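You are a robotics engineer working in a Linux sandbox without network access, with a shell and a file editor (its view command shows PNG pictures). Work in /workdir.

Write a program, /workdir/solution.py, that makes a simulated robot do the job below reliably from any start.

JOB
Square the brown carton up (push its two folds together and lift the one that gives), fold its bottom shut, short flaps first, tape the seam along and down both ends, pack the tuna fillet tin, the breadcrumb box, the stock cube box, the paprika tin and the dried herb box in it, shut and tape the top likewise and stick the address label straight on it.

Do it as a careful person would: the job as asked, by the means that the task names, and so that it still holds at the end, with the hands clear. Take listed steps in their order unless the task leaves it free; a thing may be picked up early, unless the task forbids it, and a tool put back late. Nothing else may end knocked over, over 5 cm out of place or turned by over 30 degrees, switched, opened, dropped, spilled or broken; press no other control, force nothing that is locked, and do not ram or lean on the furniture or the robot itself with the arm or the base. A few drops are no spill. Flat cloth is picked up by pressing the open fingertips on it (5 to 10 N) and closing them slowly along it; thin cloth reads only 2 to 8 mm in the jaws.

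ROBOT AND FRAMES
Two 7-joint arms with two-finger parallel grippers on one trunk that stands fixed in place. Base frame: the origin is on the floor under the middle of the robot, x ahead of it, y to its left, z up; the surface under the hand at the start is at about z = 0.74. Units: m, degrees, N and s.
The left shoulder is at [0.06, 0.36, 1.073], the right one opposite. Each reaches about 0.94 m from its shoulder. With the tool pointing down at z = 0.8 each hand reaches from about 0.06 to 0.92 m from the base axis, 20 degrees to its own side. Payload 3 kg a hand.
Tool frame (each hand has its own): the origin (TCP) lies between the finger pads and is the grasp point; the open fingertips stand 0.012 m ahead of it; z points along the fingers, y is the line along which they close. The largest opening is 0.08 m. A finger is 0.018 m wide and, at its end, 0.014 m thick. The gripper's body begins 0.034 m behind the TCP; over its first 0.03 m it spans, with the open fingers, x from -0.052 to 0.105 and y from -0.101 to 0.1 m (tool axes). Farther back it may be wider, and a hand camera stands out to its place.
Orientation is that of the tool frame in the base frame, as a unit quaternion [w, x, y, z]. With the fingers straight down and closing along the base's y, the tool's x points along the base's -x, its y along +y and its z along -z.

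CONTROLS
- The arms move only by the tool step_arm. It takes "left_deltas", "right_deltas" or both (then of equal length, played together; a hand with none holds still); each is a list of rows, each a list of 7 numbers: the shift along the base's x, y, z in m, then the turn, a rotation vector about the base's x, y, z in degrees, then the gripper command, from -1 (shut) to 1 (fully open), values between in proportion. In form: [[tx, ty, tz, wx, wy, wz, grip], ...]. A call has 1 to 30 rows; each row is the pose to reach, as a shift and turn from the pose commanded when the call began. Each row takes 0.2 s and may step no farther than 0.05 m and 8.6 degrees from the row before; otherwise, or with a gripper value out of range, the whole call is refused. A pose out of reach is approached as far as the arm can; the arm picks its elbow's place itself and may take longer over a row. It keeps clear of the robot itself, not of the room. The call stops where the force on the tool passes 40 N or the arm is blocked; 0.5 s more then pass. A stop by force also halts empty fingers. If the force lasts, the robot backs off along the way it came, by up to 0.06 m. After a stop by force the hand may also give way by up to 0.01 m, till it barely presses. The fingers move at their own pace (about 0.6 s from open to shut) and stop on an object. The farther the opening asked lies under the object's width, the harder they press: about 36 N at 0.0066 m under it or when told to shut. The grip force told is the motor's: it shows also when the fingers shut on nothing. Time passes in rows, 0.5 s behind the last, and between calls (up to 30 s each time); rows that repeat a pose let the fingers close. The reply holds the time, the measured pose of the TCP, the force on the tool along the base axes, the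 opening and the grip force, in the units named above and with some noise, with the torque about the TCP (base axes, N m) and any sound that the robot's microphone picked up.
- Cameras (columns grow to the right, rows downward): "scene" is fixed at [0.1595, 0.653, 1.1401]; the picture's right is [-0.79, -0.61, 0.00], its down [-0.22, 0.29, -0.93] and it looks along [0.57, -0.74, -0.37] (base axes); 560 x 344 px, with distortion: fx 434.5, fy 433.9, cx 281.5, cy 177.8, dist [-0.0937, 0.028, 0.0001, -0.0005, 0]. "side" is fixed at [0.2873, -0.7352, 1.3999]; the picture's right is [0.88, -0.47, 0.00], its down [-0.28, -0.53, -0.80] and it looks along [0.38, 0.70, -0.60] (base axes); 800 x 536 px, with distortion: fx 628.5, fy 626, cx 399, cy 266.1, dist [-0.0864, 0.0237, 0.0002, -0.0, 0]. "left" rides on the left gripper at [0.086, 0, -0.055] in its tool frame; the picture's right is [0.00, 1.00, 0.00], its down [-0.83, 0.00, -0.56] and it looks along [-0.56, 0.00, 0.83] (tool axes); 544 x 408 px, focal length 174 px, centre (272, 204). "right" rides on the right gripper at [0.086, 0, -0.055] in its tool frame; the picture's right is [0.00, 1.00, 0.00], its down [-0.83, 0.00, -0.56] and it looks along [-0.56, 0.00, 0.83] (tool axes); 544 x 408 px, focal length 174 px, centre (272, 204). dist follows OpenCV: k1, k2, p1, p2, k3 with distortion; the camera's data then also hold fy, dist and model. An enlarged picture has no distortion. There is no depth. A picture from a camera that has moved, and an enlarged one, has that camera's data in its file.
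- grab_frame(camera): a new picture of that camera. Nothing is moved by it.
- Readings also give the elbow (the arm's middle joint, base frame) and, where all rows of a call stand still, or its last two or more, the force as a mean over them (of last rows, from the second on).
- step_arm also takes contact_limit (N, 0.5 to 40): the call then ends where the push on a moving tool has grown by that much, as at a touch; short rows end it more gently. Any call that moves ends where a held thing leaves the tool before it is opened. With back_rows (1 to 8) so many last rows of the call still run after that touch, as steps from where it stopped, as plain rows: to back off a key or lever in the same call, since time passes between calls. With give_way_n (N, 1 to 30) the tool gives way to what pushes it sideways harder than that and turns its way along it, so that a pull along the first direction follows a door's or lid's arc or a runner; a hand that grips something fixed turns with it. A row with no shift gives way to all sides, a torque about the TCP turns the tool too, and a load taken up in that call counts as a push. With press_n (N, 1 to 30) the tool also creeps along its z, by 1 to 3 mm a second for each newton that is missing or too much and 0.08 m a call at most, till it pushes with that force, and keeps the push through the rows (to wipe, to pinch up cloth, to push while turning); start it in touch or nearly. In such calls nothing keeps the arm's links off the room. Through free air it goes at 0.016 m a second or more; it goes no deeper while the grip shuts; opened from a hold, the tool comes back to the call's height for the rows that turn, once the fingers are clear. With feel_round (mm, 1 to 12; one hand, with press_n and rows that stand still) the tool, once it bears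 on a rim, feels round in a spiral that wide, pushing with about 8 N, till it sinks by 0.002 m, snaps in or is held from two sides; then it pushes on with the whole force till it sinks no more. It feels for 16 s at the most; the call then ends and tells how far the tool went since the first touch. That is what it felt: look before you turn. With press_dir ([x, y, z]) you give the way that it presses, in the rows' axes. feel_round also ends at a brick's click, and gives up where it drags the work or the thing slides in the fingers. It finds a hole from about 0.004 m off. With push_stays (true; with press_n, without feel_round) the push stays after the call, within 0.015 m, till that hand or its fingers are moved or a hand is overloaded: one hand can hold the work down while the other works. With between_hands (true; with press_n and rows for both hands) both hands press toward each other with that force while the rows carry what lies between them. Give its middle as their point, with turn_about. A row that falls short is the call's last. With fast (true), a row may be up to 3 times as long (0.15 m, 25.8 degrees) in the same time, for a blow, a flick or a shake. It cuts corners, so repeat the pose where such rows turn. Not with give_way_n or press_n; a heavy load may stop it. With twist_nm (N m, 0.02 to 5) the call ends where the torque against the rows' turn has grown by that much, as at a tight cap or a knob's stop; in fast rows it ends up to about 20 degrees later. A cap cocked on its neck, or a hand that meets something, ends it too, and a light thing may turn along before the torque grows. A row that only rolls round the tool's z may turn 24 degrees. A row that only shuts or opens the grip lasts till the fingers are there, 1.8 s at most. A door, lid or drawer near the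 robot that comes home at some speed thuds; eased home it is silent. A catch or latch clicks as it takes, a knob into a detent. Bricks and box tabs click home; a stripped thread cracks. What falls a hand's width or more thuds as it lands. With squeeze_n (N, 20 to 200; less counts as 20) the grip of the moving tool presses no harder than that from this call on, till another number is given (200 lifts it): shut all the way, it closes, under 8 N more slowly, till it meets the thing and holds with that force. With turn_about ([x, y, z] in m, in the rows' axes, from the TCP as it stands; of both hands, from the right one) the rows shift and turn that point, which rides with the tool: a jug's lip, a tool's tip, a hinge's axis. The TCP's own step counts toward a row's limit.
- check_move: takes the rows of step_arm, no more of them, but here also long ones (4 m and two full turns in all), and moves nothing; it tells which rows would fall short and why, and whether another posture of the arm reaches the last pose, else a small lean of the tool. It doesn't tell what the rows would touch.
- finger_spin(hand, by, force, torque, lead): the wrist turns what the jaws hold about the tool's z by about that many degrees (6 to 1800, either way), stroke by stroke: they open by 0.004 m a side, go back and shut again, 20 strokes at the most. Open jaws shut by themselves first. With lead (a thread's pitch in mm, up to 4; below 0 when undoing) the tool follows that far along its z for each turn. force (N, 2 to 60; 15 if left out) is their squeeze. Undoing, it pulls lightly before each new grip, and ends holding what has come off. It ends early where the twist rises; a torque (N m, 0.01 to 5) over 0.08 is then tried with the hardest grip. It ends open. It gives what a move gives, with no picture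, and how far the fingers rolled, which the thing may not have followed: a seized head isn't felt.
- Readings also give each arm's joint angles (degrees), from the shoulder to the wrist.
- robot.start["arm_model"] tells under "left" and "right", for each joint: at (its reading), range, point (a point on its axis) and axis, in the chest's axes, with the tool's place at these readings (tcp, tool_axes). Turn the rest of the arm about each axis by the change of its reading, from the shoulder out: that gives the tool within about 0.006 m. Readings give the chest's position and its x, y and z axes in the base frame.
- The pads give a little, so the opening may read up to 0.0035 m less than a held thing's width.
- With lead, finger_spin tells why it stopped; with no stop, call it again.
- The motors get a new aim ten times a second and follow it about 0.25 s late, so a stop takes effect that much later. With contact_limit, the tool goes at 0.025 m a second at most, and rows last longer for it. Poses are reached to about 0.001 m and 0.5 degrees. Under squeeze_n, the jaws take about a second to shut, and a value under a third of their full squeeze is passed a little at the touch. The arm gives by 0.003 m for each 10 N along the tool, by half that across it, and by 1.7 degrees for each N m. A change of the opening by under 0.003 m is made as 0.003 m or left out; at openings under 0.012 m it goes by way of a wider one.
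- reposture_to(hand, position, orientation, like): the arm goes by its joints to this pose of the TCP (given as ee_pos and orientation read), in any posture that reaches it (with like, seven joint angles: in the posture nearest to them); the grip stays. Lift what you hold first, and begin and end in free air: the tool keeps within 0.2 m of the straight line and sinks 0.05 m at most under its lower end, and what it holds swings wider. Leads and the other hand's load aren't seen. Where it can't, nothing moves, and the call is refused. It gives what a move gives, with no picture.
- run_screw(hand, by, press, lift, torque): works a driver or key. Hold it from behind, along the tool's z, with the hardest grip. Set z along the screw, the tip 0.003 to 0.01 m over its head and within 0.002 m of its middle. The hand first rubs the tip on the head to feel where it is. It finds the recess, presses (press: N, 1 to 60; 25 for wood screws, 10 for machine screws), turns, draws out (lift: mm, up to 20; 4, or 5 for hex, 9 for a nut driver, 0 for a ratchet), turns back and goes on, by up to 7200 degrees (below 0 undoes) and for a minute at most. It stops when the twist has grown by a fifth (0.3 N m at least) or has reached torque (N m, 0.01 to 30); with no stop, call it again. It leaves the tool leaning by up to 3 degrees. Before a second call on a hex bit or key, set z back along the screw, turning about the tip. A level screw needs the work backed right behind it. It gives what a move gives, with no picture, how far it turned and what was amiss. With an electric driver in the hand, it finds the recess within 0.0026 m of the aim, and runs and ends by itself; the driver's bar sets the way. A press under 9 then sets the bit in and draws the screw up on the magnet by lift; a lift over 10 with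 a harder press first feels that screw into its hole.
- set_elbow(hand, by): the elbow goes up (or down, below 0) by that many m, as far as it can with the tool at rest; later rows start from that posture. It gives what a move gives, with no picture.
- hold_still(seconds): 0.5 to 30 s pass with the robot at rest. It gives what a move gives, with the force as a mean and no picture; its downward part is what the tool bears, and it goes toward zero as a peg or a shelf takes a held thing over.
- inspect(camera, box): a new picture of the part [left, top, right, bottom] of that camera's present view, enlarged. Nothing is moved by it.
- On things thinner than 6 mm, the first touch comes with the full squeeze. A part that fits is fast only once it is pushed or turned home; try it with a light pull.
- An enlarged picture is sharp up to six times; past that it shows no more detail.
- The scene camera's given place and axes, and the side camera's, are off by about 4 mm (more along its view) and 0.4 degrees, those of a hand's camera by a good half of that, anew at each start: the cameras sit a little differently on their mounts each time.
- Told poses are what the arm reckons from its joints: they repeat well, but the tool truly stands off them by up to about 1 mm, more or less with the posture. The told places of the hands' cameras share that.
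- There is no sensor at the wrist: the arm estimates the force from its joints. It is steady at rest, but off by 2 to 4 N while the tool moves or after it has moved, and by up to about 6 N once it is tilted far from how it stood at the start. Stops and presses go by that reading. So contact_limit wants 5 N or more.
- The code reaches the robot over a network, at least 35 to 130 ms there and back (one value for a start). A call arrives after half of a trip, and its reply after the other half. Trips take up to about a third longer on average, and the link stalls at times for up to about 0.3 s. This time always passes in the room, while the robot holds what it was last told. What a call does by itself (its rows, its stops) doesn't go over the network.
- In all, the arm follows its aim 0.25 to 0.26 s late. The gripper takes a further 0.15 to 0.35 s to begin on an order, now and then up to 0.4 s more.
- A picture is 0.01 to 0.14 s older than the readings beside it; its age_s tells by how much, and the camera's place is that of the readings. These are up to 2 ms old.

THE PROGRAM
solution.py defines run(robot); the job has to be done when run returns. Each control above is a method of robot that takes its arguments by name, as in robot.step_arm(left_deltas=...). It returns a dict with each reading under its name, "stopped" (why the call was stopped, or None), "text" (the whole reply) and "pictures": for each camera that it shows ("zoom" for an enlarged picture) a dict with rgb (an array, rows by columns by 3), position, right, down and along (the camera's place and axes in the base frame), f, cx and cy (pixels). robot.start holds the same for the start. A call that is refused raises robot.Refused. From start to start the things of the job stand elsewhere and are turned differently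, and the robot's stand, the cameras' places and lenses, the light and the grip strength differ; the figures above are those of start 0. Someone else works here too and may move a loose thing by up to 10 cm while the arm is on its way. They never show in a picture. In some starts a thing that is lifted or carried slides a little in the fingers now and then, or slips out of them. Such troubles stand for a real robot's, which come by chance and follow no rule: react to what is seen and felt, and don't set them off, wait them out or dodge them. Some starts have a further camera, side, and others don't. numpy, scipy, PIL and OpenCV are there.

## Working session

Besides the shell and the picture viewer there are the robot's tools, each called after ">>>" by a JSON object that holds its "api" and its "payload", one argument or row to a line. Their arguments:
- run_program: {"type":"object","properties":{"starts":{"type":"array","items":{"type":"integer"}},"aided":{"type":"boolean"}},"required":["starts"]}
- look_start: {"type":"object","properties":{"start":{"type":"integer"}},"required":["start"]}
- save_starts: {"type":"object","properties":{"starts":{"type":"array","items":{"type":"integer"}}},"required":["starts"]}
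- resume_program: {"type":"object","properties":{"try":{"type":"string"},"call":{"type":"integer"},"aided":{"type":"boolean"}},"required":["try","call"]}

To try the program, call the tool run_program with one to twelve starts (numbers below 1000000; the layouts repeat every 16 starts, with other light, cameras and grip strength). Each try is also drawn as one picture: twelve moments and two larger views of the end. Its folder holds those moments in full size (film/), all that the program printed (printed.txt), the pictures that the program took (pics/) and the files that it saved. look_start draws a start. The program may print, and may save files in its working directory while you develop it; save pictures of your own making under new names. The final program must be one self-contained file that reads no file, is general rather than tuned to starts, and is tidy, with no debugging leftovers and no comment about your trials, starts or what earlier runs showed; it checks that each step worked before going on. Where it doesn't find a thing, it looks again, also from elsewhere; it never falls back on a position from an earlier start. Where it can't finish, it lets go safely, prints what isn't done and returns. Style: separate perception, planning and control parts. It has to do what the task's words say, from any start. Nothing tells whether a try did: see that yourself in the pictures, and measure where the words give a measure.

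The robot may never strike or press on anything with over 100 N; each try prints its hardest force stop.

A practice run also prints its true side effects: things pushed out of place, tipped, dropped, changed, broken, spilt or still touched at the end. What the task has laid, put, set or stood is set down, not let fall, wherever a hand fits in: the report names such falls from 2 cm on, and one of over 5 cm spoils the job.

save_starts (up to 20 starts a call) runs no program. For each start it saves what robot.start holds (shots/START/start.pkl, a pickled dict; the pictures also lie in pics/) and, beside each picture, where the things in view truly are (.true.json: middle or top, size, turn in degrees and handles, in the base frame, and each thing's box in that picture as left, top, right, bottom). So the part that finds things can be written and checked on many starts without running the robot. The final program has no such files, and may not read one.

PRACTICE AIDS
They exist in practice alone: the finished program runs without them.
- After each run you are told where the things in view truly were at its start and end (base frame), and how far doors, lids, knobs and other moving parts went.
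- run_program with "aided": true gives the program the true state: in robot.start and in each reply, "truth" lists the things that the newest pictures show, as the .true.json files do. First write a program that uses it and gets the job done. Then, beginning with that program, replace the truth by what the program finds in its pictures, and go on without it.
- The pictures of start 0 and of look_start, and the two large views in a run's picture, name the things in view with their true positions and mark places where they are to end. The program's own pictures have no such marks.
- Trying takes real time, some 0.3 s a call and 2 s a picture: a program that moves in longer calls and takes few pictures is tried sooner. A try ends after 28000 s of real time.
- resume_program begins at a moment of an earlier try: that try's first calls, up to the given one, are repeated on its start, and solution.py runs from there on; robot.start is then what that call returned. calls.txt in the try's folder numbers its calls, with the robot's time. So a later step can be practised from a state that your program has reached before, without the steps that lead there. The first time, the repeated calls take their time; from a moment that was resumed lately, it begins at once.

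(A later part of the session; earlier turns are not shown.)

>>> {"api": "run_program", "payload": {
  "starts": [9,10,11,12,13,14,15,0],
  "aided": true
}}

```text
start 9: the program ran to its end; ended at 5 s after 11 calls; force stops 0; side effects: none; picture: runs/059_start9/film.png
truly, at the start (base frame, m): brown carton middle [0.653, -0.238, 0.744], turned -65.0 degrees; tuna fillet tin middle [0.6, 0.126, 0.753], turned -72.0 degrees; brown carton inside top [0.617, -0.254, 0.82], turned -65.0 degrees; breadcrumb box middle [0.714, 0.103, 0.756], turned -109.0 degrees; stock cube box middle [0.562, 0.006, 0.752], turned 157.0 degrees; paprika tin middle [0.642, -0.015, 0.755], turned -99.0 degrees; dried herb box middle [0.723, -0.014, 0.753], turned 32.0 degrees; address label middle [0.858, 0.052, 0.815], turned -102.0 degrees; slim hot pepper tuna can middle [0.605, 0.263, 0.768], turned -65.0 degrees; slim sweet corn tuna can middle [0.688, 0.263, 0.768], turned -65.0 degrees; slim sweet corn tuna can middle [0.605, 0.345, 0.768], turned -125.0 degrees; slim sweet pepper tuna can middle [0.771, 0.263, 0.768], turned -125.0 degrees; slim sweet pepper tuna can middle [0.688, 0.345, 0.768], turned -45.0 degrees; slim hot pepper tuna can middle [0.771, 0.345, 0.768], turned -45.0 degrees; brown carton back bottom flap middle [0.639, -0.409, 0.753], turned to 0.0 degrees (shut 90.0, open 0.0); brown carton front bottom flap middle [0.577, -0.273, 0.744], turned to 0.0 degrees (shut 90.0, open 0.0)
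truly, at the end (base frame, m): brown carton middle [0.653, -0.238, 0.744], turned -65.0 degrees; tuna fillet tin middle [0.6, 0.126, 0.753], turned -72.0 degrees; brown carton inside top [0.617, -0.254, 0.82], turned -65.0 degrees; breadcrumb box middle [0.714, 0.103, 0.756], turned -109.0 degrees; stock cube box middle [0.562, 0.006, 0.752], turned 157.0 degrees; paprika tin middle [0.642, -0.015, 0.755], turned -99.0 degrees; dried herb box middle [0.723, -0.014, 0.753], turned 32.0 degrees; address label middle [0.858, 0.052, 0.815], turned -102.0 degrees; red tape gun middle [0.777, -0.611, 0.769], turned 9.0 degrees; red plug middle [0.576, -0.775, 0.746], turned -90.0 degrees; label feeder middle [0.883, 0.047, 0.777], turned -102.0 degrees; video lamp middle [0.815, -0.835, 0.842], turned -90.0 degrees; red lead middle [0.678, -0.845, 0.743]; slim sweet corn tuna can middle [0.688, 0.263, 0.768], turned -65.0 degrees; brown carton right bottom flap middle [0.658, -0.439, 0.746], turned to -0.0 degrees (shut 90.0, open 0.0); slim sweet pepper tuna can middle [0.771, 0.263, 0.768], turned -125.0 degrees
truly, parts that move: brown carton back bottom flap turns from 90 (shut) to 0 (open) degrees: 0 at the start, 0 to 0 on the way, 0 at the end; brown carton front bottom flap turns from 90 (shut) to 0 (open) degrees: 0 at the start, 0 to 0 on the way, 0 at the end; brown carton left bottom flap turns from 90 (shut) to 0 (open) degrees: 0 at the start, 0 to 0 on the way, 0 at the end; brown carton left wall turns from 90 (shut) to 0 (open) degrees: 2 at the start, 2 to 2 on the way, 2 at the end; brown carton back wall turns from 90 (shut) to 0 (open) degrees: 178 at the start, 178 to 178 on the way, 178 at the end; brown carton right bottom flap turns from 90 (shut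) to 0 (open) degrees: -0 at the start, -0 to -0 on the way, -0 at the end
{'red tape gun': ([0.777, -0.611, 0.769], 9.0), 'label feeder': ([0.883, 0.047, 0.777], -102.0), 'video lamp': ([0.815, -0.835, 0.842], -90.0)}

start 10: the program ran to its end; ended at 5 s after 11 calls; force stops 0; side effects: none; picture: runs/059_start10/film.png
truly, at the start (base frame, m): brown carton middle [0.698, -0.211, 0.744], turned -55.0 degrees; tuna fillet tin middle [0.602, 0.142, 0.753], turned 106.0 degrees; brown carton inside top [0.666, -0.233, 0.82], turned -55.0 degrees; breadcrumb box middle [0.802, 0.146, 0.756], turned 141.0 degrees; stock cube box middle [0.558, 0.019, 0.752], turned -132.0 degrees; paprika tin middle [0.643, 0.001, 0.755], turned -112.0 degrees; dried herb box middle [0.756, -0.004, 0.753], turned -99.0 degrees; address label middle [0.864, 0.004, 0.815], turned -104.0 degrees; brown carton left bottom flap middle [0.612, -0.228, 0.75], turned to 0.0 degrees (shut 90.0, open 0.0); brown carton front bottom flap middle [0.63, -0.259, 0.744], turned to 0.1 degrees (shut 90.0, open 0.0); brown carton left wall middle [0.678, -0.182, 0.75], turned to 2.0 degrees (shut 90.0, open 0.0); slim hot pepper tuna can middle [0.605, 0.263, 0.768], turned -65.0 degrees; brown carton back bottom flap middle [0.716, -0.381, 0.753], turned to 0.0 degrees (shut 90.0, open 0.0); brown carton right bottom flap middle [0.74, -0.408, 0.746], turned to -0.0 degrees (shut 90.0, open 0.0); slim sweet corn tuna can middle [0.688, 0.263, 0.768], turned -65.0 degrees; brown carton back wall middle [0.785, -0.333, 0.753], turned to 178.0 degrees (shut 90.0, open 0.0)
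truly, at the end (base frame, m): brown carton middle [0.698, -0.211, 0.744], turned -55.0 degrees; tuna fillet tin middle [0.602, 0.142, 0.753], turned 106.0 degrees; brown carton inside top [0.666, -0.233, 0.82], turned -55.0 degrees; breadcrumb box middle [0.802, 0.146, 0.756], turned 141.0 degrees; stock cube box middle [0.558, 0.019, 0.752], turned -132.0 degrees; paprika tin middle [0.643, 0.001, 0.755], turned -112.0 degrees; dried herb box middle [0.756, -0.004, 0.753], turned -99.0 degrees; address label middle [0.864, 0.004, 0.815], turned -104.0 degrees; red tape gun middle [0.763, -0.626, 0.769], turned 2.0 degrees; red plug middle [0.576, -0.775, 0.746], turned -90.0 degrees; brown carton left top flap middle [0.743, -0.136, 0.75], turned to 0.0 degrees (shut 90.0, open 0.0); label feeder middle [0.89, -0.003, 0.777], turned -104.0 degrees; video lamp middle [0.815, -0.835, 0.842], turned -90.0 degrees; red lead middle [0.678, -0.845, 0.743]; brown carton left wall middle [0.678, -0.182, 0.75], turned to 2.0 degrees (shut 90.0, open 0.0); brown carton front top flap middle [0.766, -0.162, 0.744], turned to 0.0 degrees (shut 90.0, open 0.0)
truly, parts that move: brown carton left bottom flap turns from 90 (shut) to 0 (open) degrees: 0 at the start, 0 to 0 on the way, 0 at the end; brown carton front bottom flap turns from 90 (shut) to 0 (open) degrees: 0.1 at the start, 0.1 to 0.1 on the way, 0.1 at the end; brown carton left wall turns from 90 (shut) to 0 (open) degrees: 2 at the start, 2 to 2 on the way, 2 at the end; brown carton back bottom flap turns from 90 (shut) to 0 (open) degrees: 0 at the start, 0 to 0 on the way, 0 at the end; brown carton right bottom flap turns from 90 (shut) to 0 (open) degrees: -0 at the start, -0 to -0 on the way, -0 at the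 end; brown carton back wall turns from 90 (shut) to 0 (open) degrees: 178 at the start, 178 to 178 on the way, 178 at the end; brown carton left top flap turns from 90 (shut) to 0 (open) degrees: 0 at the start, 0 to 0 on the way, 0 at the end; brown carton front top flap turns from 90 (shut) to 0 (open) degrees: 0 at the start, 0 to 0 on the way, 0 at the end
{'red tape gun': ([0.763, -0.626, 0.769], 2.0), 'label feeder': ([0.89, -0.003, 0.777], -104.0), 'video lamp': ([0.815, -0.835, 0.842], -90.0)}

start 11: the program ran to its end; ended at 7 s after 11 calls; force stops 0; side effects: none; picture: runs/059_start11/film.png
truly, at the start (base frame, m): brown carton middle [0.675, -0.288, 0.744], turned -69.0 degrees; tuna fillet tin middle [0.668, 0.066, 0.753], turned -104.0 degrees; brown carton inside top [0.638, -0.302, 0.82], turned -69.0 degrees; breadcrumb box middle [0.868, 0.083, 0.756], turned -29.0 degrees; stock cube box middle [0.564, -0.014, 0.752], turned -113.0 degrees; paprika tin middle [0.662, -0.07, 0.755], turned -114.0 degrees; dried herb box middle [0.753, -0.055, 0.753], turned -115.0 degrees; address label middle [0.842, -0.043, 0.815], turned -90.0 degrees; brown carton left bottom flap middle [0.587, -0.284, 0.75], turned to 0.0 degrees (shut 90.0, open 0.0); brown carton front bottom flap middle [0.596, -0.318, 0.744], turned to 0.0 degrees (shut 90.0, open 0.0); brown carton left wall middle [0.662, -0.255, 0.75], turned to 2.0 degrees (shut 90.0, open 0.0); brown carton back bottom flap middle [0.65, -0.458, 0.753], turned to 0.0 degrees (shut 90.0, open 0.0); brown carton right bottom flap middle [0.666, -0.489, 0.746], turned to -0.0 degrees (shut 90.0, open 0.0); brown carton left top flap middle [0.737, -0.226, 0.75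], turned to 0.0 degrees (shut 90.0, open 0.0); brown carton back wall middle [0.728, -0.428, 0.753], turned to 178.0 degrees (shut 90.0, open 0.0); brown carton front top flap middle [0.753, -0.258, 0.744], turned to 0.0 degrees (shut 90.0, open 0.0)
truly, at the end (base frame, m): brown carton middle [0.675, -0.288, 0.744], turned -69.0 degrees; tuna fillet tin middle [0.668, 0.066, 0.753], turned -104.0 degrees; brown carton inside top [0.638, -0.302, 0.82], turned -69.0 degrees; breadcrumb box middle [0.868, 0.083, 0.756], turned -29.0 degrees; stock cube box middle [0.564, -0.014, 0.752], turned -113.0 degrees; paprika tin middle [0.662, -0.07, 0.755], turned -114.0 degrees; dried herb box middle [0.753, -0.055, 0.753], turned -115.0 degrees; address label middle [0.842, -0.043, 0.815], turned -90.0 degrees; red tape gun middle [0.77, -0.672, 0.769], turned 16.0 degrees; label feeder middle [0.868, -0.043, 0.777], turned -90.0 degrees; brown carton right bottom flap middle [0.666, -0.489, 0.746], turned to -0.0 degrees (shut 90.0, open 0.0); brown carton back bottom flap middle [0.65, -0.458, 0.753], turned to 0.0 degrees (shut 90.0, open 0.0); red plug middle [0.575, -0.825, 0.746], turned -90.0 degrees; brown carton right wall middle [0.741, -0.461, 0.746], turned to 2.0 degrees (shut 90.0, open 0.0); brown carton left top flap middle [0.737, -0.226, 0.75], turned to 0.0 degrees (shut 90.0, open 0.0); brown carton back wall middle [0.728, -0.428, 0.753], turned to 178.0 degrees (shut 90.0, open 0.0)
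truly, parts that move: brown carton left bottom flap turns from 90 (shut) to 0 (open) degrees: 0 at the start, 0 to 0 on the way, 0 at the end; brown carton front bottom flap turns from 90 (shut) to 0 (open) degrees: 0 at the start, 0 to 0 on the way, 0 at the end; brown carton left wall turns from 90 (shut) to 0 (open) degrees: 2 at the start, 2 to 2 on the way, 2 at the end; brown carton back bottom flap turns from 90 (shut) to 0 (open) degrees: 0 at the start, 0 to 0 on the way, 0 at the end; brown carton right bottom flap turns from 90 (shut) to 0 (open) degrees: -0 at the start, -0 to -0 on the way, -0 at the end; brown carton left top flap turns from 90 (shut) to 0 (open) degrees: 0 at the start, 0 to 0 on the way, 0 at the end; brown carton back wall turns from 90 (shut) to 0 (open) degrees: 178 at the start, 178 to 178 on the way, 178 at the end; brown carton front top flap turns from 90 (shut) to 0 (open) degrees: 0 at the start, 0 to 0 on the way, 0 at the end
{'red tape gun': ([0.77, -0.672, 0.769], 16.0), 'label feeder': ([0.868, -0.043, 0.777], -90.0)}

start 12: the program ran to its end; ended at 7 s after 11 calls; force stops 0; side effects: none; picture: runs/059_start12/film.png
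truly, at the start (base frame, m): brown carton middle [0.678, -0.299, 0.744], turned -106.0 degrees; tuna fillet tin middle [0.596, 0.073, 0.753], turned -79.0 degrees; brown carton inside top [0.64, -0.288, 0.82], turned -106.0 degrees; breadcrumb box middle [0.712, 0.04, 0.756], turned 124.0 degrees; stock cube box middle [0.845, 0.116, 0.752], turned 122.0 degrees; paprika tin middle [0.572, -0.064, 0.755], turned 25.0 degrees; dried herb box middle [0.734, -0.083, 0.753], turned -177.0 degrees; address label middle [0.817, -0.008, 0.815], turned -91.0 degrees; brown carton back bottom flap middle [0.555, -0.419, 0.753], turned to 0.0 degrees (shut 90.0, open 0.0); brown carton right bottom flap middle [0.549, -0.454, 0.746], turned to -0.0 degrees (shut 90.0, open 0.0); brown carton back wall middle [0.636, -0.443, 0.753], turned to 178.0 degrees (shut 90.0, open 0.0); brown carton front bottom flap middle [0.598, -0.276, 0.744], turned to 0.0 degrees (shut 90.0, open 0.0); brown carton left bottom flap middle [0.611, -0.243, 0.75], turned to 0.0 degrees (shut 90.0, open 0.0); brown carton back top flap middle [0.716, -0.467, 0.753], turned to 0.0 degrees (shut 90.0, open 0.0); brown carton left wall middle [0.688, -0.266, 0.75], turned to 2.0 degrees (shut 90.0, open 0.0); brown carton front top flap middle [0.758, -0.323, 0.744], turned to 0.0 degrees (shut 90.0, open 0.0)
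truly, at the end (base frame, m): brown carton middle [0.678, -0.299, 0.744], turned -106.0 degrees; tuna fillet tin middle [0.596, 0.073, 0.753], turned -79.0 degrees; brown carton inside top [0.64, -0.288, 0.82], turned -106.0 degrees; breadcrumb box middle [0.712, 0.04, 0.756], turned 124.0 degrees; stock cube box middle [0.845, 0.116, 0.752], turned 122.0 degrees; paprika tin middle [0.572, -0.064, 0.755], turned 25.0 degrees; dried herb box middle [0.734, -0.083, 0.753], turned -177.0 degrees; address label middle [0.817, -0.008, 0.815], turned -91.0 degrees; red tape gun middle [0.757, -0.666, 0.769], turned 17.0 degrees; label feeder middle [0.843, -0.008, 0.777], turned -91.0 degrees; brown carton right top flap middle [0.702, -0.499, 0.746], turned to -0.0 degrees (shut 90.0, open 0.0); brown carton right wall middle [0.626, -0.477, 0.746], turned to 2.0 degrees (shut 90.0, open 0.0); brown carton back top flap middle [0.716, -0.467, 0.753], turned to 0.0 degrees (shut 90.0, open 0.0); red plug middle [0.576, -0.825, 0.746], turned -90.0 degrees; brown carton back wall middle [0.636, -0.443, 0.753], turned to 178.0 degrees (shut 90.0, open 0.0); slim sweet corn tuna can middle [0.688, 0.213, 0.768], turned -65.0 degrees
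truly, parts that move: brown carton back bottom flap turns from 90 (shut) to 0 (open) degrees: 0 at the start, 0 to 0 on the way, 0 at the end; brown carton right bottom flap turns from 90 (shut) to 0 (open) degrees: -0 at the start, -0 to -0 on the way, -0 at the end; brown carton back wall turns from 90 (shut) to 0 (open) degrees: 178 at the start, 178 to 178 on the way, 178 at the end; brown carton front bottom flap turns from 90 (shut) to 0 (open) degrees: 0 at the start, 0 to 0 on the way, 0 at the end; brown carton left bottom flap turns from 90 (shut) to 0 (open) degrees: 0 at the start, 0 to 0 on the way, 0 at the end; brown carton back top flap turns from 90 (shut) to 0 (open) degrees: 0 at the start, 0 to 0 on the way, 0 at the end; brown carton left wall turns from 90 (shut) to 0 (open) degrees: 2 at the start, 2 to 2 on the way, 2 at the end; brown carton front top flap turns from 90 (shut) to 0 (open) degrees: 0 at the start, 0 to 0 on the way, 0 at the end
{'red tape gun': ([0.757, -0.666, 0.769], 17.0), 'label feeder': ([0.843, -0.008, 0.777], -91.0)}

start 13: the program ran to its end; ended at 5 s after 11 calls; force stops 0; side effects: none; picture: runs/059_start13/film.png
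truly, at the start (base frame, m): brown carton middle [0.752, -0.209, 0.744], turned -93.0 degrees; tuna fillet tin middle [0.575, 0.111, 0.753], turned -83.0 degrees; brown carton inside top [0.713, -0.207, 0.82], turned -93.0 degrees; breadcrumb box middle [0.672, 0.137, 0.756], turned -65.0 degrees; stock cube box middle [0.71, 0.022, 0.752], turned -50.0 degrees; paprika tin middle [0.608, -0.023, 0.755], turned 4.0 degrees; dried herb box middle [0.78, 0.153, 0.753], turned -176.0 degrees; address label middle [0.84, 0.001, 0.815], turned -101.0 degrees; slim hot pepper tuna can middle [0.605, 0.263, 0.768], turned -65.0 degrees; slim sweet corn tuna can middle [0.688, 0.263, 0.768], turned -65.0 degrees; slim sweet corn tuna can middle [0.605, 0.345, 0.768], turned -125.0 degrees; brown carton back bottom flap middle [0.661, -0.355, 0.753], turned to 0.0 degrees (shut 90.0, open 0.0); brown carton front bottom flap middle [0.669, -0.205, 0.744], turned to 0.0 degrees (shut 90.0, open 0.0); brown carton left bottom flap middle [0.674, -0.17, 0.75], turned to 0.0 degrees (shut 90.0, open 0.0); slim sweet pepper tuna can middle [0.688, 0.345, 0.768], turned -45.0 degrees; slim sweet pepper tuna can middle [0.771, 0.263, 0.768], turned -125.0 degrees
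truly, at the end (base frame, m): brown carton middle [0.752, -0.209, 0.744], turned -93.0 degrees; tuna fillet tin middle [0.575, 0.111, 0.753], turned -83.0 degrees; brown carton inside top [0.713, -0.207, 0.82], turned -93.0 degrees; breadcrumb box middle [0.672, 0.137, 0.756], turned -65.0 degrees; stock cube box middle [0.71, 0.022, 0.752], turned -50.0 degrees; paprika tin middle [0.608, -0.023, 0.755], turned 4.0 degrees; dried herb box middle [0.78, 0.153, 0.753], turned -176.0 degrees; address label middle [0.84, 0.001, 0.815], turned -101.0 degrees; red tape gun middle [0.777, -0.635, 0.769], turned 7.0 degrees; red plug middle [0.575, -0.775, 0.746], turned -90.0 degrees; label feeder middle [0.866, -0.004, 0.777], turned -101.0 degrees; video lamp middle [0.815, -0.835, 0.842], turned -90.0 degrees; brown carton left bottom flap middle [0.674, -0.17, 0.75], turned to 0.0 degrees (shut 90.0, open 0.0); red lead middle [0.678, -0.845, 0.743]; brown carton left wall middle [0.754, -0.174, 0.75], turned to 2.0 degrees (shut 90.0, open 0.0); brown carton front bottom flap middle [0.669, -0.205, 0.744], turned to 0.0 degrees (shut 90.0, open 0.0)
truly, parts that move: brown carton back bottom flap turns from 90 (shut) to 0 (open) degrees: 0 at the start, 0 to 0 on the way, 0 at the end; brown carton front bottom flap turns from 90 (shut) to 0 (open) degrees: 0 at the start, 0 to 0 on the way, 0 at the end; brown carton left bottom flap turns from 90 (shut) to 0 (open) degrees: 0 at the start, 0 to 0 on the way, 0 at the end; brown carton right bottom flap turns from 90 (shut) to 0 (open) degrees: -0 at the start, -0 to -0 on the way, -0 at the end; brown carton back wall turns from 90 (shut) to 0 (open) degrees: 178 at the start, 178 to 178 on the way, 178 at the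 end; brown carton right wall turns from 90 (shut) to 0 (open) degrees: 2 at the start, 2 to 2 on the way, 2 at the end; brown carton left wall turns from 90 (shut) to 0 (open) degrees: 2 at the start, 2 to 2 on the way, 2 at the end
{'red tape gun': ([0.777, -0.635, 0.769], 7.0), 'label feeder': ([0.866, -0.004, 0.777], -101.0), 'video lamp': ([0.815, -0.835, 0.842], -90.0)}

start 14: the program ran to its end; ended at 7 s after 11 calls; force stops 0; side effects: none; picture: runs/059_start14/film.png
truly, at the start (base frame, m): brown carton middle [0.692, -0.336, 0.744], turned -90.0 degrees; tuna fillet tin middle [0.591, 0.018, 0.753], turned -126.0 degrees; brown carton inside top [0.652, -0.336, 0.82], turned -90.0 degrees; breadcrumb box middle [0.708, 0.046, 0.756], turned -103.0 degrees; stock cube box middle [0.546, -0.128, 0.752], turned -86.0 degrees; paprika tin middle [0.61, -0.102, 0.755], turned 83.0 degrees; dried herb box middle [0.75, -0.07, 0.753], turned -74.0 degrees; address label middle [0.838, -0.078, 0.815], turned -103.0 degrees; brown carton back bottom flap middle [0.609, -0.486, 0.753], turned to 0.0 degrees (shut 90.0, open 0.0); brown carton right bottom flap middle [0.613, -0.521, 0.746], turned to -0.0 degrees (shut 90.0, open 0.0); brown carton front bottom flap middle [0.608, -0.336, 0.744], turned to 0.0 degrees (shut 90.0, open 0.0); brown carton left bottom flap middle [0.612, -0.301, 0.75], turned to 0.0 degrees (shut 90.0, open 0.0); brown carton back wall middle [0.692, -0.486, 0.753], turned to 178.0 degrees (shut 90.0, open 0.0); brown carton right wall middle [0.693, -0.521, 0.746], turned to 2.0 degrees (shut 90.0, open 0.0); brown carton left wall middle [0.692, -0.301, 0.75], turned to 2.0 degrees (shut 90.0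, open 0.0); stepped side middle [0.735, 0.41, 0.835], turned 0.0 degrees
truly, at the end (base frame, m): brown carton middle [0.692, -0.336, 0.744], turned -90.0 degrees; tuna fillet tin middle [0.591, 0.018, 0.753], turned -126.0 degrees; brown carton inside top [0.652, -0.336, 0.82], turned -90.0 degrees; breadcrumb box middle [0.708, 0.046, 0.756], turned -103.0 degrees; stock cube box middle [0.546, -0.128, 0.752], turned -86.0 degrees; paprika tin middle [0.61, -0.102, 0.755], turned 83.0 degrees; dried herb box middle [0.75, -0.07, 0.753], turned -74.0 degrees; address label middle [0.838, -0.078, 0.815], turned -103.0 degrees; red tape gun middle [0.705, -0.736, 0.769], turned 0.0 degrees; brown carton right wall middle [0.693, -0.521, 0.746], turned to 2.0 degrees (shut 90.0, open 0.0); brown carton right bottom flap middle [0.613, -0.521, 0.746], turned to -0.0 degrees (shut 90.0, open 0.0); label feeder middle [0.863, -0.084, 0.777], turned -103.0 degrees; brown carton back wall middle [0.692, -0.486, 0.753], turned to 178.0 degrees (shut 90.0, open 0.0); brown carton back bottom flap middle [0.609, -0.486, 0.753], turned to 0.0 degrees (shut 90.0, open 0.0); brown carton right top flap middle [0.772, -0.521, 0.746], turned to -0.0 degrees (shut 90.0, open 0.0); brown carton back top flap middle [0.776, -0.486, 0.753], turned to 0.0 degrees (shut 90.0, open 0.0)
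truly, parts that move: brown carton back bottom flap turns from 90 (shut) to 0 (open) degrees: 0 at the start, 0 to 0 on the way, 0 at the end; brown carton right bottom flap turns from 90 (shut) to 0 (open) degrees: -0 at the start, -0 to -0 on the way, -0 at the end; brown carton front bottom flap turns from 90 (shut) to 0 (open) degrees: 0 at the start, 0 to 0 on the way, 0 at the end; brown carton left bottom flap turns from 90 (shut) to 0 (open) degrees: 0 at the start, 0 to 0 on the way, 0 at the end; brown carton back wall turns from 90 (shut) to 0 (open) degrees: 178 at the start, 178 to 178 on the way, 178 at the end; brown carton right wall turns from 90 (shut) to 0 (open) degrees: 2 at the start, 2 to 2 on the way, 2 at the end; brown carton left wall turns from 90 (shut) to 0 (open) degrees: 2 at the start, 2 to 2 on the way, 2 at the end; brown carton right top flap turns from 90 (shut) to 0 (open) degrees: -0 at the start, -0 to -0 on the way, -0 at the end
{'red tape gun': ([0.705, -0.736, 0.769], 0.0), 'label feeder': ([0.863, -0.084, 0.777], -103.0)}

start 15: the program ran to its end; ended at 5 s after 11 calls; force stops 0; side effects: none; picture: runs/059_start15/film.png
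truly, at the start (base frame, m): brown carton middle [0.701, -0.223, 0.744], turned -95.0 degrees; tuna fillet tin middle [0.57, 0.141, 0.753], turned -54.0 degrees; brown carton inside top [0.662, -0.22, 0.82], turned -95.0 degrees; breadcrumb box middle [0.76, 0.144, 0.756], turned 14.0 degrees; stock cube box middle [0.573, -0.025, 0.752], turned 66.0 degrees; paprika tin middle [0.655, -0.015, 0.755], turned 88.0 degrees; dried herb box middle [0.714, 0.023, 0.753], turned -86.0 degrees; address label middle [0.819, 0.014, 0.815], turned -77.0 degrees; brown carton back bottom flap middle [0.604, -0.365, 0.753], turned to 0.0 degrees (shut 90.0, open 0.0); brown carton front bottom flap middle [0.618, -0.216, 0.744], turned to 0.0 degrees (shut 90.0, open 0.0); brown carton right bottom flap middle [0.605, -0.4, 0.746], turned to -0.0 degrees (shut 90.0, open 0.0); brown carton left bottom flap middle [0.625, -0.181, 0.75], turned to 0.0 degrees (shut 90.0, open 0.0); brown carton back wall middle [0.688, -0.373, 0.753], turned to 178.0 degrees (shut 90.0, open 0.0); brown carton right wall middle [0.684, -0.408, 0.746], turned to 2.0 degrees (shut 90.0, open 0.0); slim hot pepper tuna can middle [0.605, 0.263, 0.768], turned -65.0 degrees; brown carton left wall middle [0.704, -0.188, 0.75], turned to 2.0 degrees (shut 90.0, open 0.0)
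truly, at the end (base frame, m): brown carton middle [0.701, -0.223, 0.744], turned -95.0 degrees; tuna fillet tin middle [0.57, 0.141, 0.753], turned -54.0 degrees; brown carton inside top [0.662, -0.22, 0.82], turned -95.0 degrees; breadcrumb box middle [0.76, 0.144, 0.756], turned 14.0 degrees; stock cube box middle [0.573, -0.025, 0.752], turned 66.0 degrees; paprika tin middle [0.655, -0.015, 0.755], turned 88.0 degrees; dried herb box middle [0.714, 0.023, 0.753], turned -86.0 degrees; address label middle [0.819, 0.014, 0.815], turned -77.0 degrees; red tape gun middle [0.73, -0.607, 0.769], turned 8.0 degrees; label feeder middle [0.844, 0.02, 0.777], turned -77.0 degrees; red plug middle [0.575, -0.775, 0.746], turned -90.0 degrees; video lamp middle [0.815, -0.835, 0.842], turned -90.0 degrees; red lead middle [0.678, -0.845, 0.743]; brown carton left wall middle [0.704, -0.188, 0.75], turned to 2.0 degrees (shut 90.0, open 0.0); brown carton left bottom flap middle [0.625, -0.181, 0.75], turned to 0.0 degrees (shut 90.0, open 0.0); brown carton left top flap middle [0.784, -0.196, 0.75], turned to 0.0 degrees (shut 90.0, open 0.0)
truly, parts that move: brown carton back bottom flap turns from 90 (shut) to 0 (open) degrees: 0 at the start, 0 to 0 on the way, 0 at the end; brown carton front bottom flap turns from 90 (shut) to 0 (open) degrees: 0 at the start, 0 to 0 on the way, 0 at the end; brown carton right bottom flap turns from 90 (shut) to 0 (open) degrees: -0 at the start, -0 to -0 on the way, -0 at the end; brown carton left bottom flap turns from 90 (shut) to 0 (open) degrees: 0 at the start, 0 to 0 on the way, 0 at the end; brown carton back wall turns from 90 (shut) to 0 (open) degrees: 178 at the start, 178 to 178 on the way, 178 at the end; brown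 carton right wall turns from 90 (shut) to 0 (open) degrees: 2 at the start, 2 to 2 on the way, 2 at the end; brown carton left wall turns from 90 (shut) to 0 (open) degrees: 2 at the start, 2 to 2 on the way, 2 at the end; brown carton left top flap turns from 90 (shut) to 0 (open) degrees: 0 at the start, 0 to 0 on the way, 0 at the end
{'red tape gun': ([0.73, -0.607, 0.769], 8.0), 'label feeder': ([0.844, 0.02, 0.777], -77.0), 'video lamp': ([0.815, -0.835, 0.842], -90.0)}

start 0: the program ran to its end; ended at 6 s after 11 calls; force stops 0; side effects: none; picture: runs/059_start0/film.png
truly, at the start (base frame, m): brown carton middle [0.739, -0.123, 0.744], turned -105.0 degrees; tuna fillet tin middle [0.571, 0.208, 0.753], turned 135.0 degrees; brown carton inside top [0.701, -0.113, 0.82], turned -105.0 degrees; breadcrumb box middle [0.733, 0.211, 0.756], turned 93.0 degrees; stock cube box middle [0.557, 0.097, 0.752], turned -92.0 degrees; paprika tin middle [0.637, 0.083, 0.755], turned -93.0 degrees; dried herb box middle [0.75, 0.07, 0.753], turned -89.0 degrees; address label middle [0.843, 0.168, 0.815], turned -107.0 degrees; brown carton back bottom flap middle [0.621, -0.247, 0.753], turned to 0.0 degrees (shut 90.0, open 0.0); brown carton right bottom flap middle [0.616, -0.282, 0.746], turned to -0.0 degrees (shut 90.0, open 0.0); brown carton front bottom flap middle [0.658, -0.102, 0.744], turned to 0.0 degrees (shut 90.0, open 0.0); slim hot pepper tuna can middle [0.605, 0.363, 0.768], turned -65.0 degrees; brown carton left bottom flap middle [0.671, -0.069, 0.75], turned to 0.0 degrees (shut 90.0, open 0.0); brown carton back wall middle [0.702, -0.268, 0.753], turned to 178.0 degrees (shut 90.0, open 0.0); brown carton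 right wall middle [0.693, -0.302, 0.746], turned to 2.0 degrees (shut 90.0, open 0.0); slim sweet corn tuna can middle [0.605, 0.445, 0.768], turned -125.0 degrees
truly, at the end (base frame, m): brown carton middle [0.739, -0.123, 0.744], turned -105.0 degrees; tuna fillet tin middle [0.571, 0.208, 0.753], turned 135.0 degrees; brown carton inside top [0.701, -0.113, 0.82], turned -105.0 degrees; breadcrumb box middle [0.733, 0.211, 0.756], turned 93.0 degrees; stock cube box middle [0.557, 0.097, 0.752], turned -92.0 degrees; paprika tin middle [0.637, 0.083, 0.755], turned -93.0 degrees; dried herb box middle [0.75, 0.07, 0.753], turned -89.0 degrees; address label middle [0.843, 0.168, 0.815], turned -107.0 degrees; red plug middle [0.576, -0.675, 0.746], turned -90.0 degrees; video lamp middle [0.815, -0.735, 0.842], turned -90.0 degrees; red lead middle [0.678, -0.745, 0.743]; red tape gun middle [0.737, -0.535, 0.769], turned 0.0 degrees; label feeder middle [0.868, 0.16, 0.777], turned -107.0 degrees; red plug middle [0.576, -0.815, 0.746], turned -90.0 degrees; slim sweet corn tuna can middle [0.688, 0.363, 0.768], turned -65.0 degrees; slim sweet pepper tuna can middle [0.771, 0.363, 0.768], turned -125.0 degrees
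truly, parts that move: brown carton back bottom flap turns from 90 (shut) to 0 (open) degrees: 0 at the start, 0 to 0 on the way, 0 at the end; brown carton right bottom flap turns from 90 (shut) to 0 (open) degrees: -0 at the start, -0 to -0 on the way, -0 at the end; brown carton front bottom flap turns from 90 (shut) to 0 (open) degrees: 0 at the start, 0 to 0 on the way, 0 at the end; brown carton left bottom flap turns from 90 (shut) to 0 (open) degrees: 0 at the start, 0 to 0 on the way, 0 at the end; brown carton back wall turns from 90 (shut) to 0 (open) degrees: 178 at the start, 178 to 178 on the way, 178 at the end; brown carton right wall turns from 90 (shut) to 0 (open) degrees: 2 at the start, 2 to 2 on the way, 2 at the end; brown carton right top flap turns from 90 (shut) to 0 (open) degrees: -0 at the start, -0 to -0 on the way, -0 at the end; brown carton back top flap turns from 90 (shut) to 0 (open) degrees: 0 at the start, 0 to 0 on the way, 0 at the end
{'video lamp': ([0.815, -0.735, 0.842], -90.0), 'red tape gun': ([0.737, -0.535, 0.769], 0.0), 'label feeder': ([0.868, 0.16, 0.777], -107.0)}
```

```bash
cd /workdir; ls runs/058_start1 runs/058_start1/pics; du -sh runs; df -h . | tail -1; cat > /tmp/m.py <<'EOF'
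import pickle,cv2,numpy as np,sys
D=pickle.load(open(sys.argv[1]+'/data.pkl','rb'))
ims=[cv2.resize(p['rgb'][...,::-1],(544,408)) for t,p,T,r in D]
for t,p,T,r in D: print(t,p['rgb'].shape,{k:v for k,v in p.items() if k!='rgb'})
while len(ims)%3: ims.append(ims[0]*0)
cv2.imwrite('v/a.png',np.vstack([np.hstack(ims[i:i+3]) for i in range(0,len(ims),3)]))
EOF
python3 /tmp/m.py runs/058_start2
```

```text
runs/058_start1:
calls.txt
data.pkl
film
film.png
pics
printed.txt
solution.py

runs/058_start1/pics:
000_left.json
000_left.png
000_right.json
000_right.png
000_scene.json
000_scene.png
000_side.json
000_side.png
002_left.json
002_left.png
003_zoom.json
003_zoom.png
004_right.json
004_right.png
005_zoom.json
005_zoom.png
006_zoom.json
006_zoom.png
007_zoom.json
007_zoom.png
009_zoom.json
009_zoom.png
010_zoom.json
010_zoom.png
011_left.json
011_left.png
714M	runs
/dev/vda        252G  2.2G   79G   3% /
wide_left (408, 544, 3) {'position': array([0.5125, 0.1395, 1.1038]), 'right': array([-3.e-04,  1.e+00,  2.e-04]), 'down': array([8.276e-01, 1.000e-04, 5.614e-01]), 'along': array([ 5.614e-01,  4.000e-04, -8.276e-01]), 'f': 174.3, 'cx': 272.0, 'cy': 204.0, 'age_s': 0.111}
fingers_left (408, 544, 3) {'position': array([0.5125, 0.1395, 1.1038]), 'right': array([-2.e-04,  1.e+00,  2.e-04]), 'down': array([8.276e-01, 1.000e-04, 5.614e-01]), 'along': array([ 5.614e-01,  4.000e-04, -8.276e-01]), 'f': 348.6, 'cx': 272.0, 'cy': 0.0, 'age_s': 0.117}
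wide_right (408, 544, 3) {'position': array([ 0.5138, -0.32  ,  1.1043]), 'right': array([2.e-04, 1.e+00, 4.e-04]), 'down': array([ 8.276e-01, -4.000e-04,  5.613e-01]), 'along': array([ 5.613e-01,  2.000e-04, -8.276e-01]), 'f': 174.3, 'cx': 272.0, 'cy': 204.0, 'age_s': 0.115}
fingers_right (408, 544, 3) {'position': array([ 0.5138, -0.32  ,  1.1043]), 'right': array([2.e-04, 1.e+00, 4.e-04]), 'down': array([ 8.276e-01, -4.000e-04,  5.613e-01]), 'along': array([ 5.613e-01,  2.000e-04, -8.276e-01]), 'f': 348.6, 'cx': 272.0, 'cy': 0.0, 'age_s': 0.112}
flat (408, 544, 3) {'position': array([ 0.5138, -0.32  ,  1.1043]), 'right': array([2.e-04, 1.e+00, 4.e-04]), 'down': array([ 8.276e-01, -4.000e-04,  5.614e-01]), 'along': array([ 5.614e-01,  2.000e-04, -8.276e-01]), 'f': 370.4, 'cx': 263.5, 'cy': 242.2, 'age_s': 0.108}
goods (408, 544, 3) {'position': array([0.5125, 0.1395, 1.1039]), 'right': array([-3.e-04,  1.e+00,  2.e-04]), 'down': array([8.275e-01, 1.000e-04, 5.615e-01]), 'along': array([ 5.615e-01,  4.000e-04, -8.275e-01]), 'f': 361.0, 'cx': 309.3, 'cy': 246.5, 'age_s': 0.103}
gun (408, 544, 3) {'position': array([ 0.5737, -0.6505,  1.0342]), 'right': array([-2.e-04,  1.e+00,  6.e-04]), 'down': array([ 8.274e-01, -3.000e-04,  5.616e-01]), 'along': array([ 5.616e-01,  6.000e-04, -8.274e-01]), 'f': 386.5, 'cx': 273.1, 'cy': 219.5, 'age_s': 0.105}
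label (408, 544, 3) {'position': array([0.612 , 0.0384, 1.0536]), 'right': array([-6.e-04,  1.e+00,  0.e+00]), 'down': array([8.271e-01, 5.000e-04, 5.620e-01]), 'along': array([ 5.620e-01,  4.000e-04, -8.271e-01]), 'f': 571.2, 'cx': 272.0, 'cy': 190.9, 'age_s': 0.1}
goods2 (408, 544, 3) {'position': array([0.6119, 0.0384, 1.0536]), 'right': array([-6.e-04,  1.e+00, -1.e-04]), 'down': array([8.271e-01, 5.000e-04, 5.620e-01]), 'along': array([ 5.620e-01,  3.000e-04, -8.271e-01]), 'f': 174.3, 'cx': 272.0, 'cy': 204.0, 'age_s': 0.106}
```

View /workdir/v/a.png

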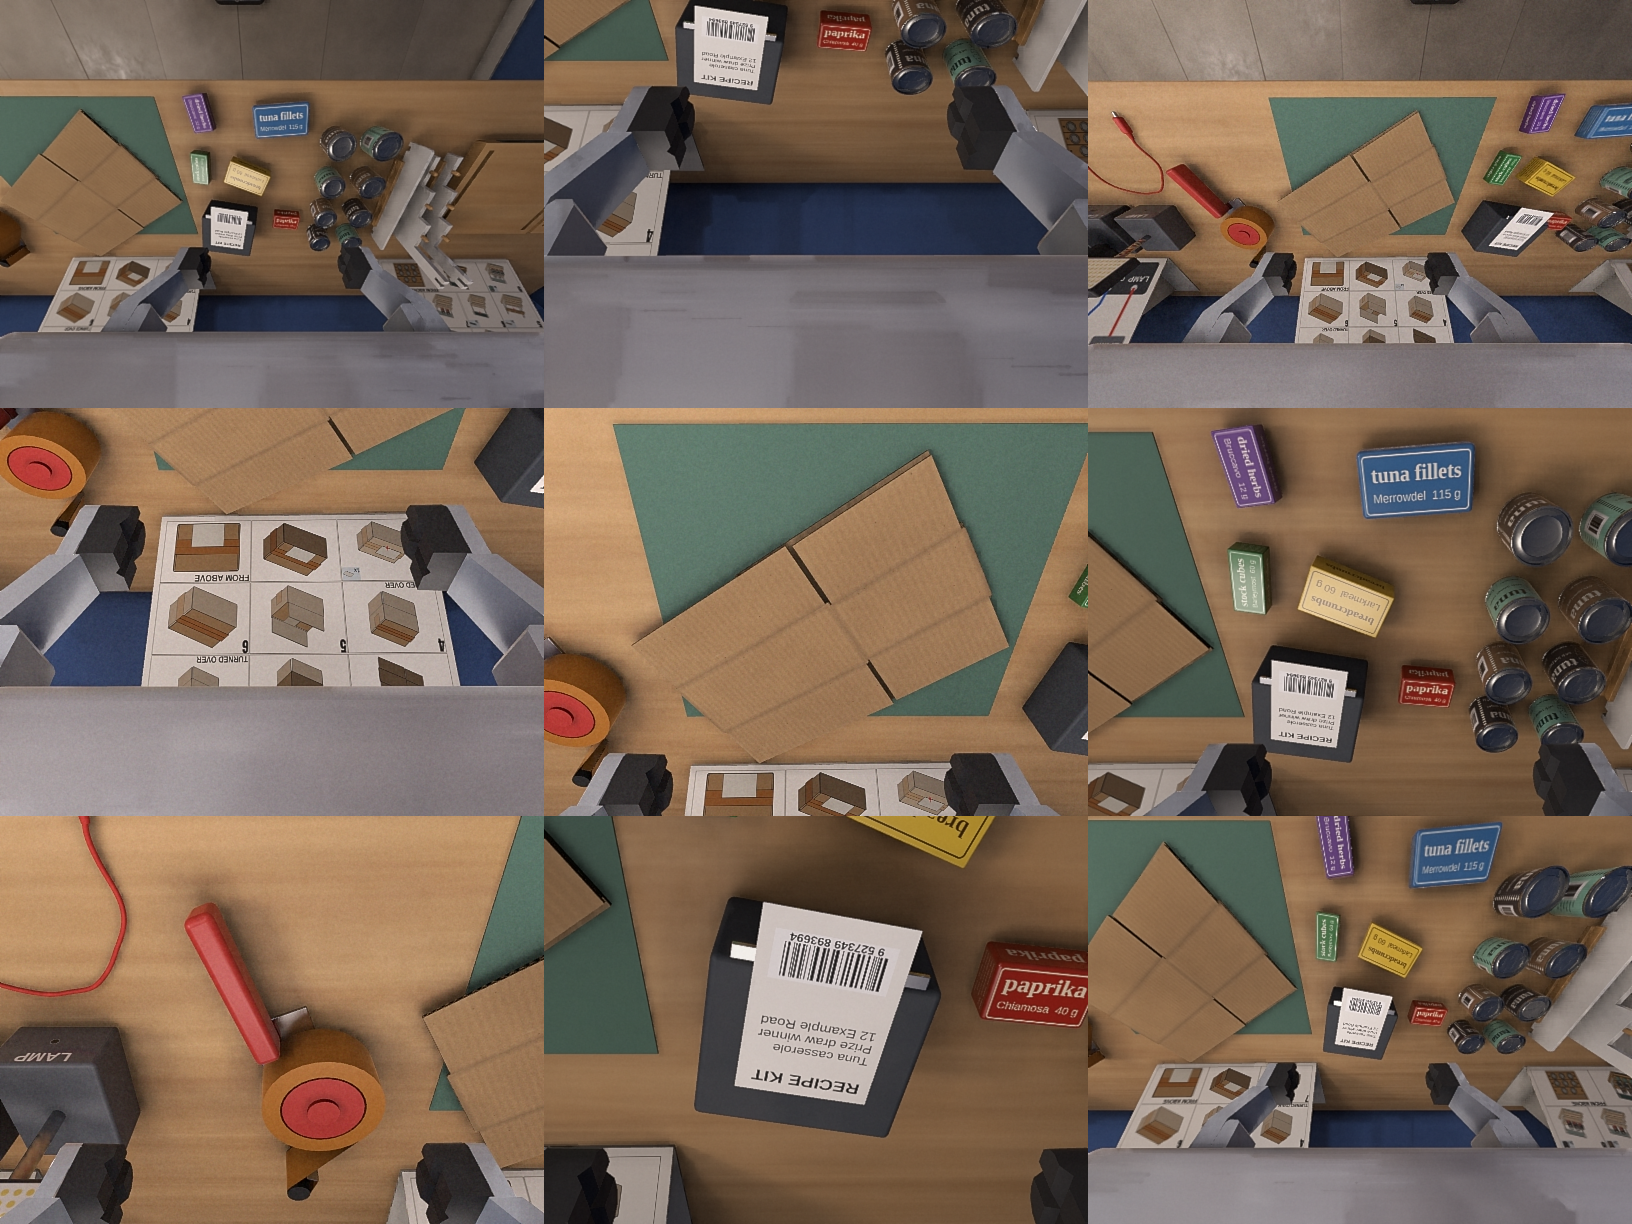

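```bash
cd /workdir; cat > dev/data.py <<'EOF'
import pickle,glob,cv2,numpy as np
def survey(s):
    f=glob.glob(f'/workdir/runs/05[89]_start{s}/data.pkl')[0]
    return {t:(p,T,r) for t,p,T,r in pickle.load(open(f,'rb'))}
def sheet(ims,cols=4,w=480,out='/workdir/v/a.png'):
    ims=[cv2.resize(i if i.ndim==3 else np.dstack([i]*3),(w,int(w*ims[0].shape[0]/ims[0].shape[1])),interpolation=cv2.INTER_AREA) for i in ims]
    while len(ims)%cols: ims.append(ims[0]*0)
    cv2.imwrite(out,np.vstack([np.hstack(ims[i:i+cols]) for i in range(0,len(ims),cols)])[...,::-1])
EOF
cd dev; python3 -c "
from data import *
sheet([survey(s)['goods'][0]['rgb'] for s in range(16)])"
```

```text
(no output)
```

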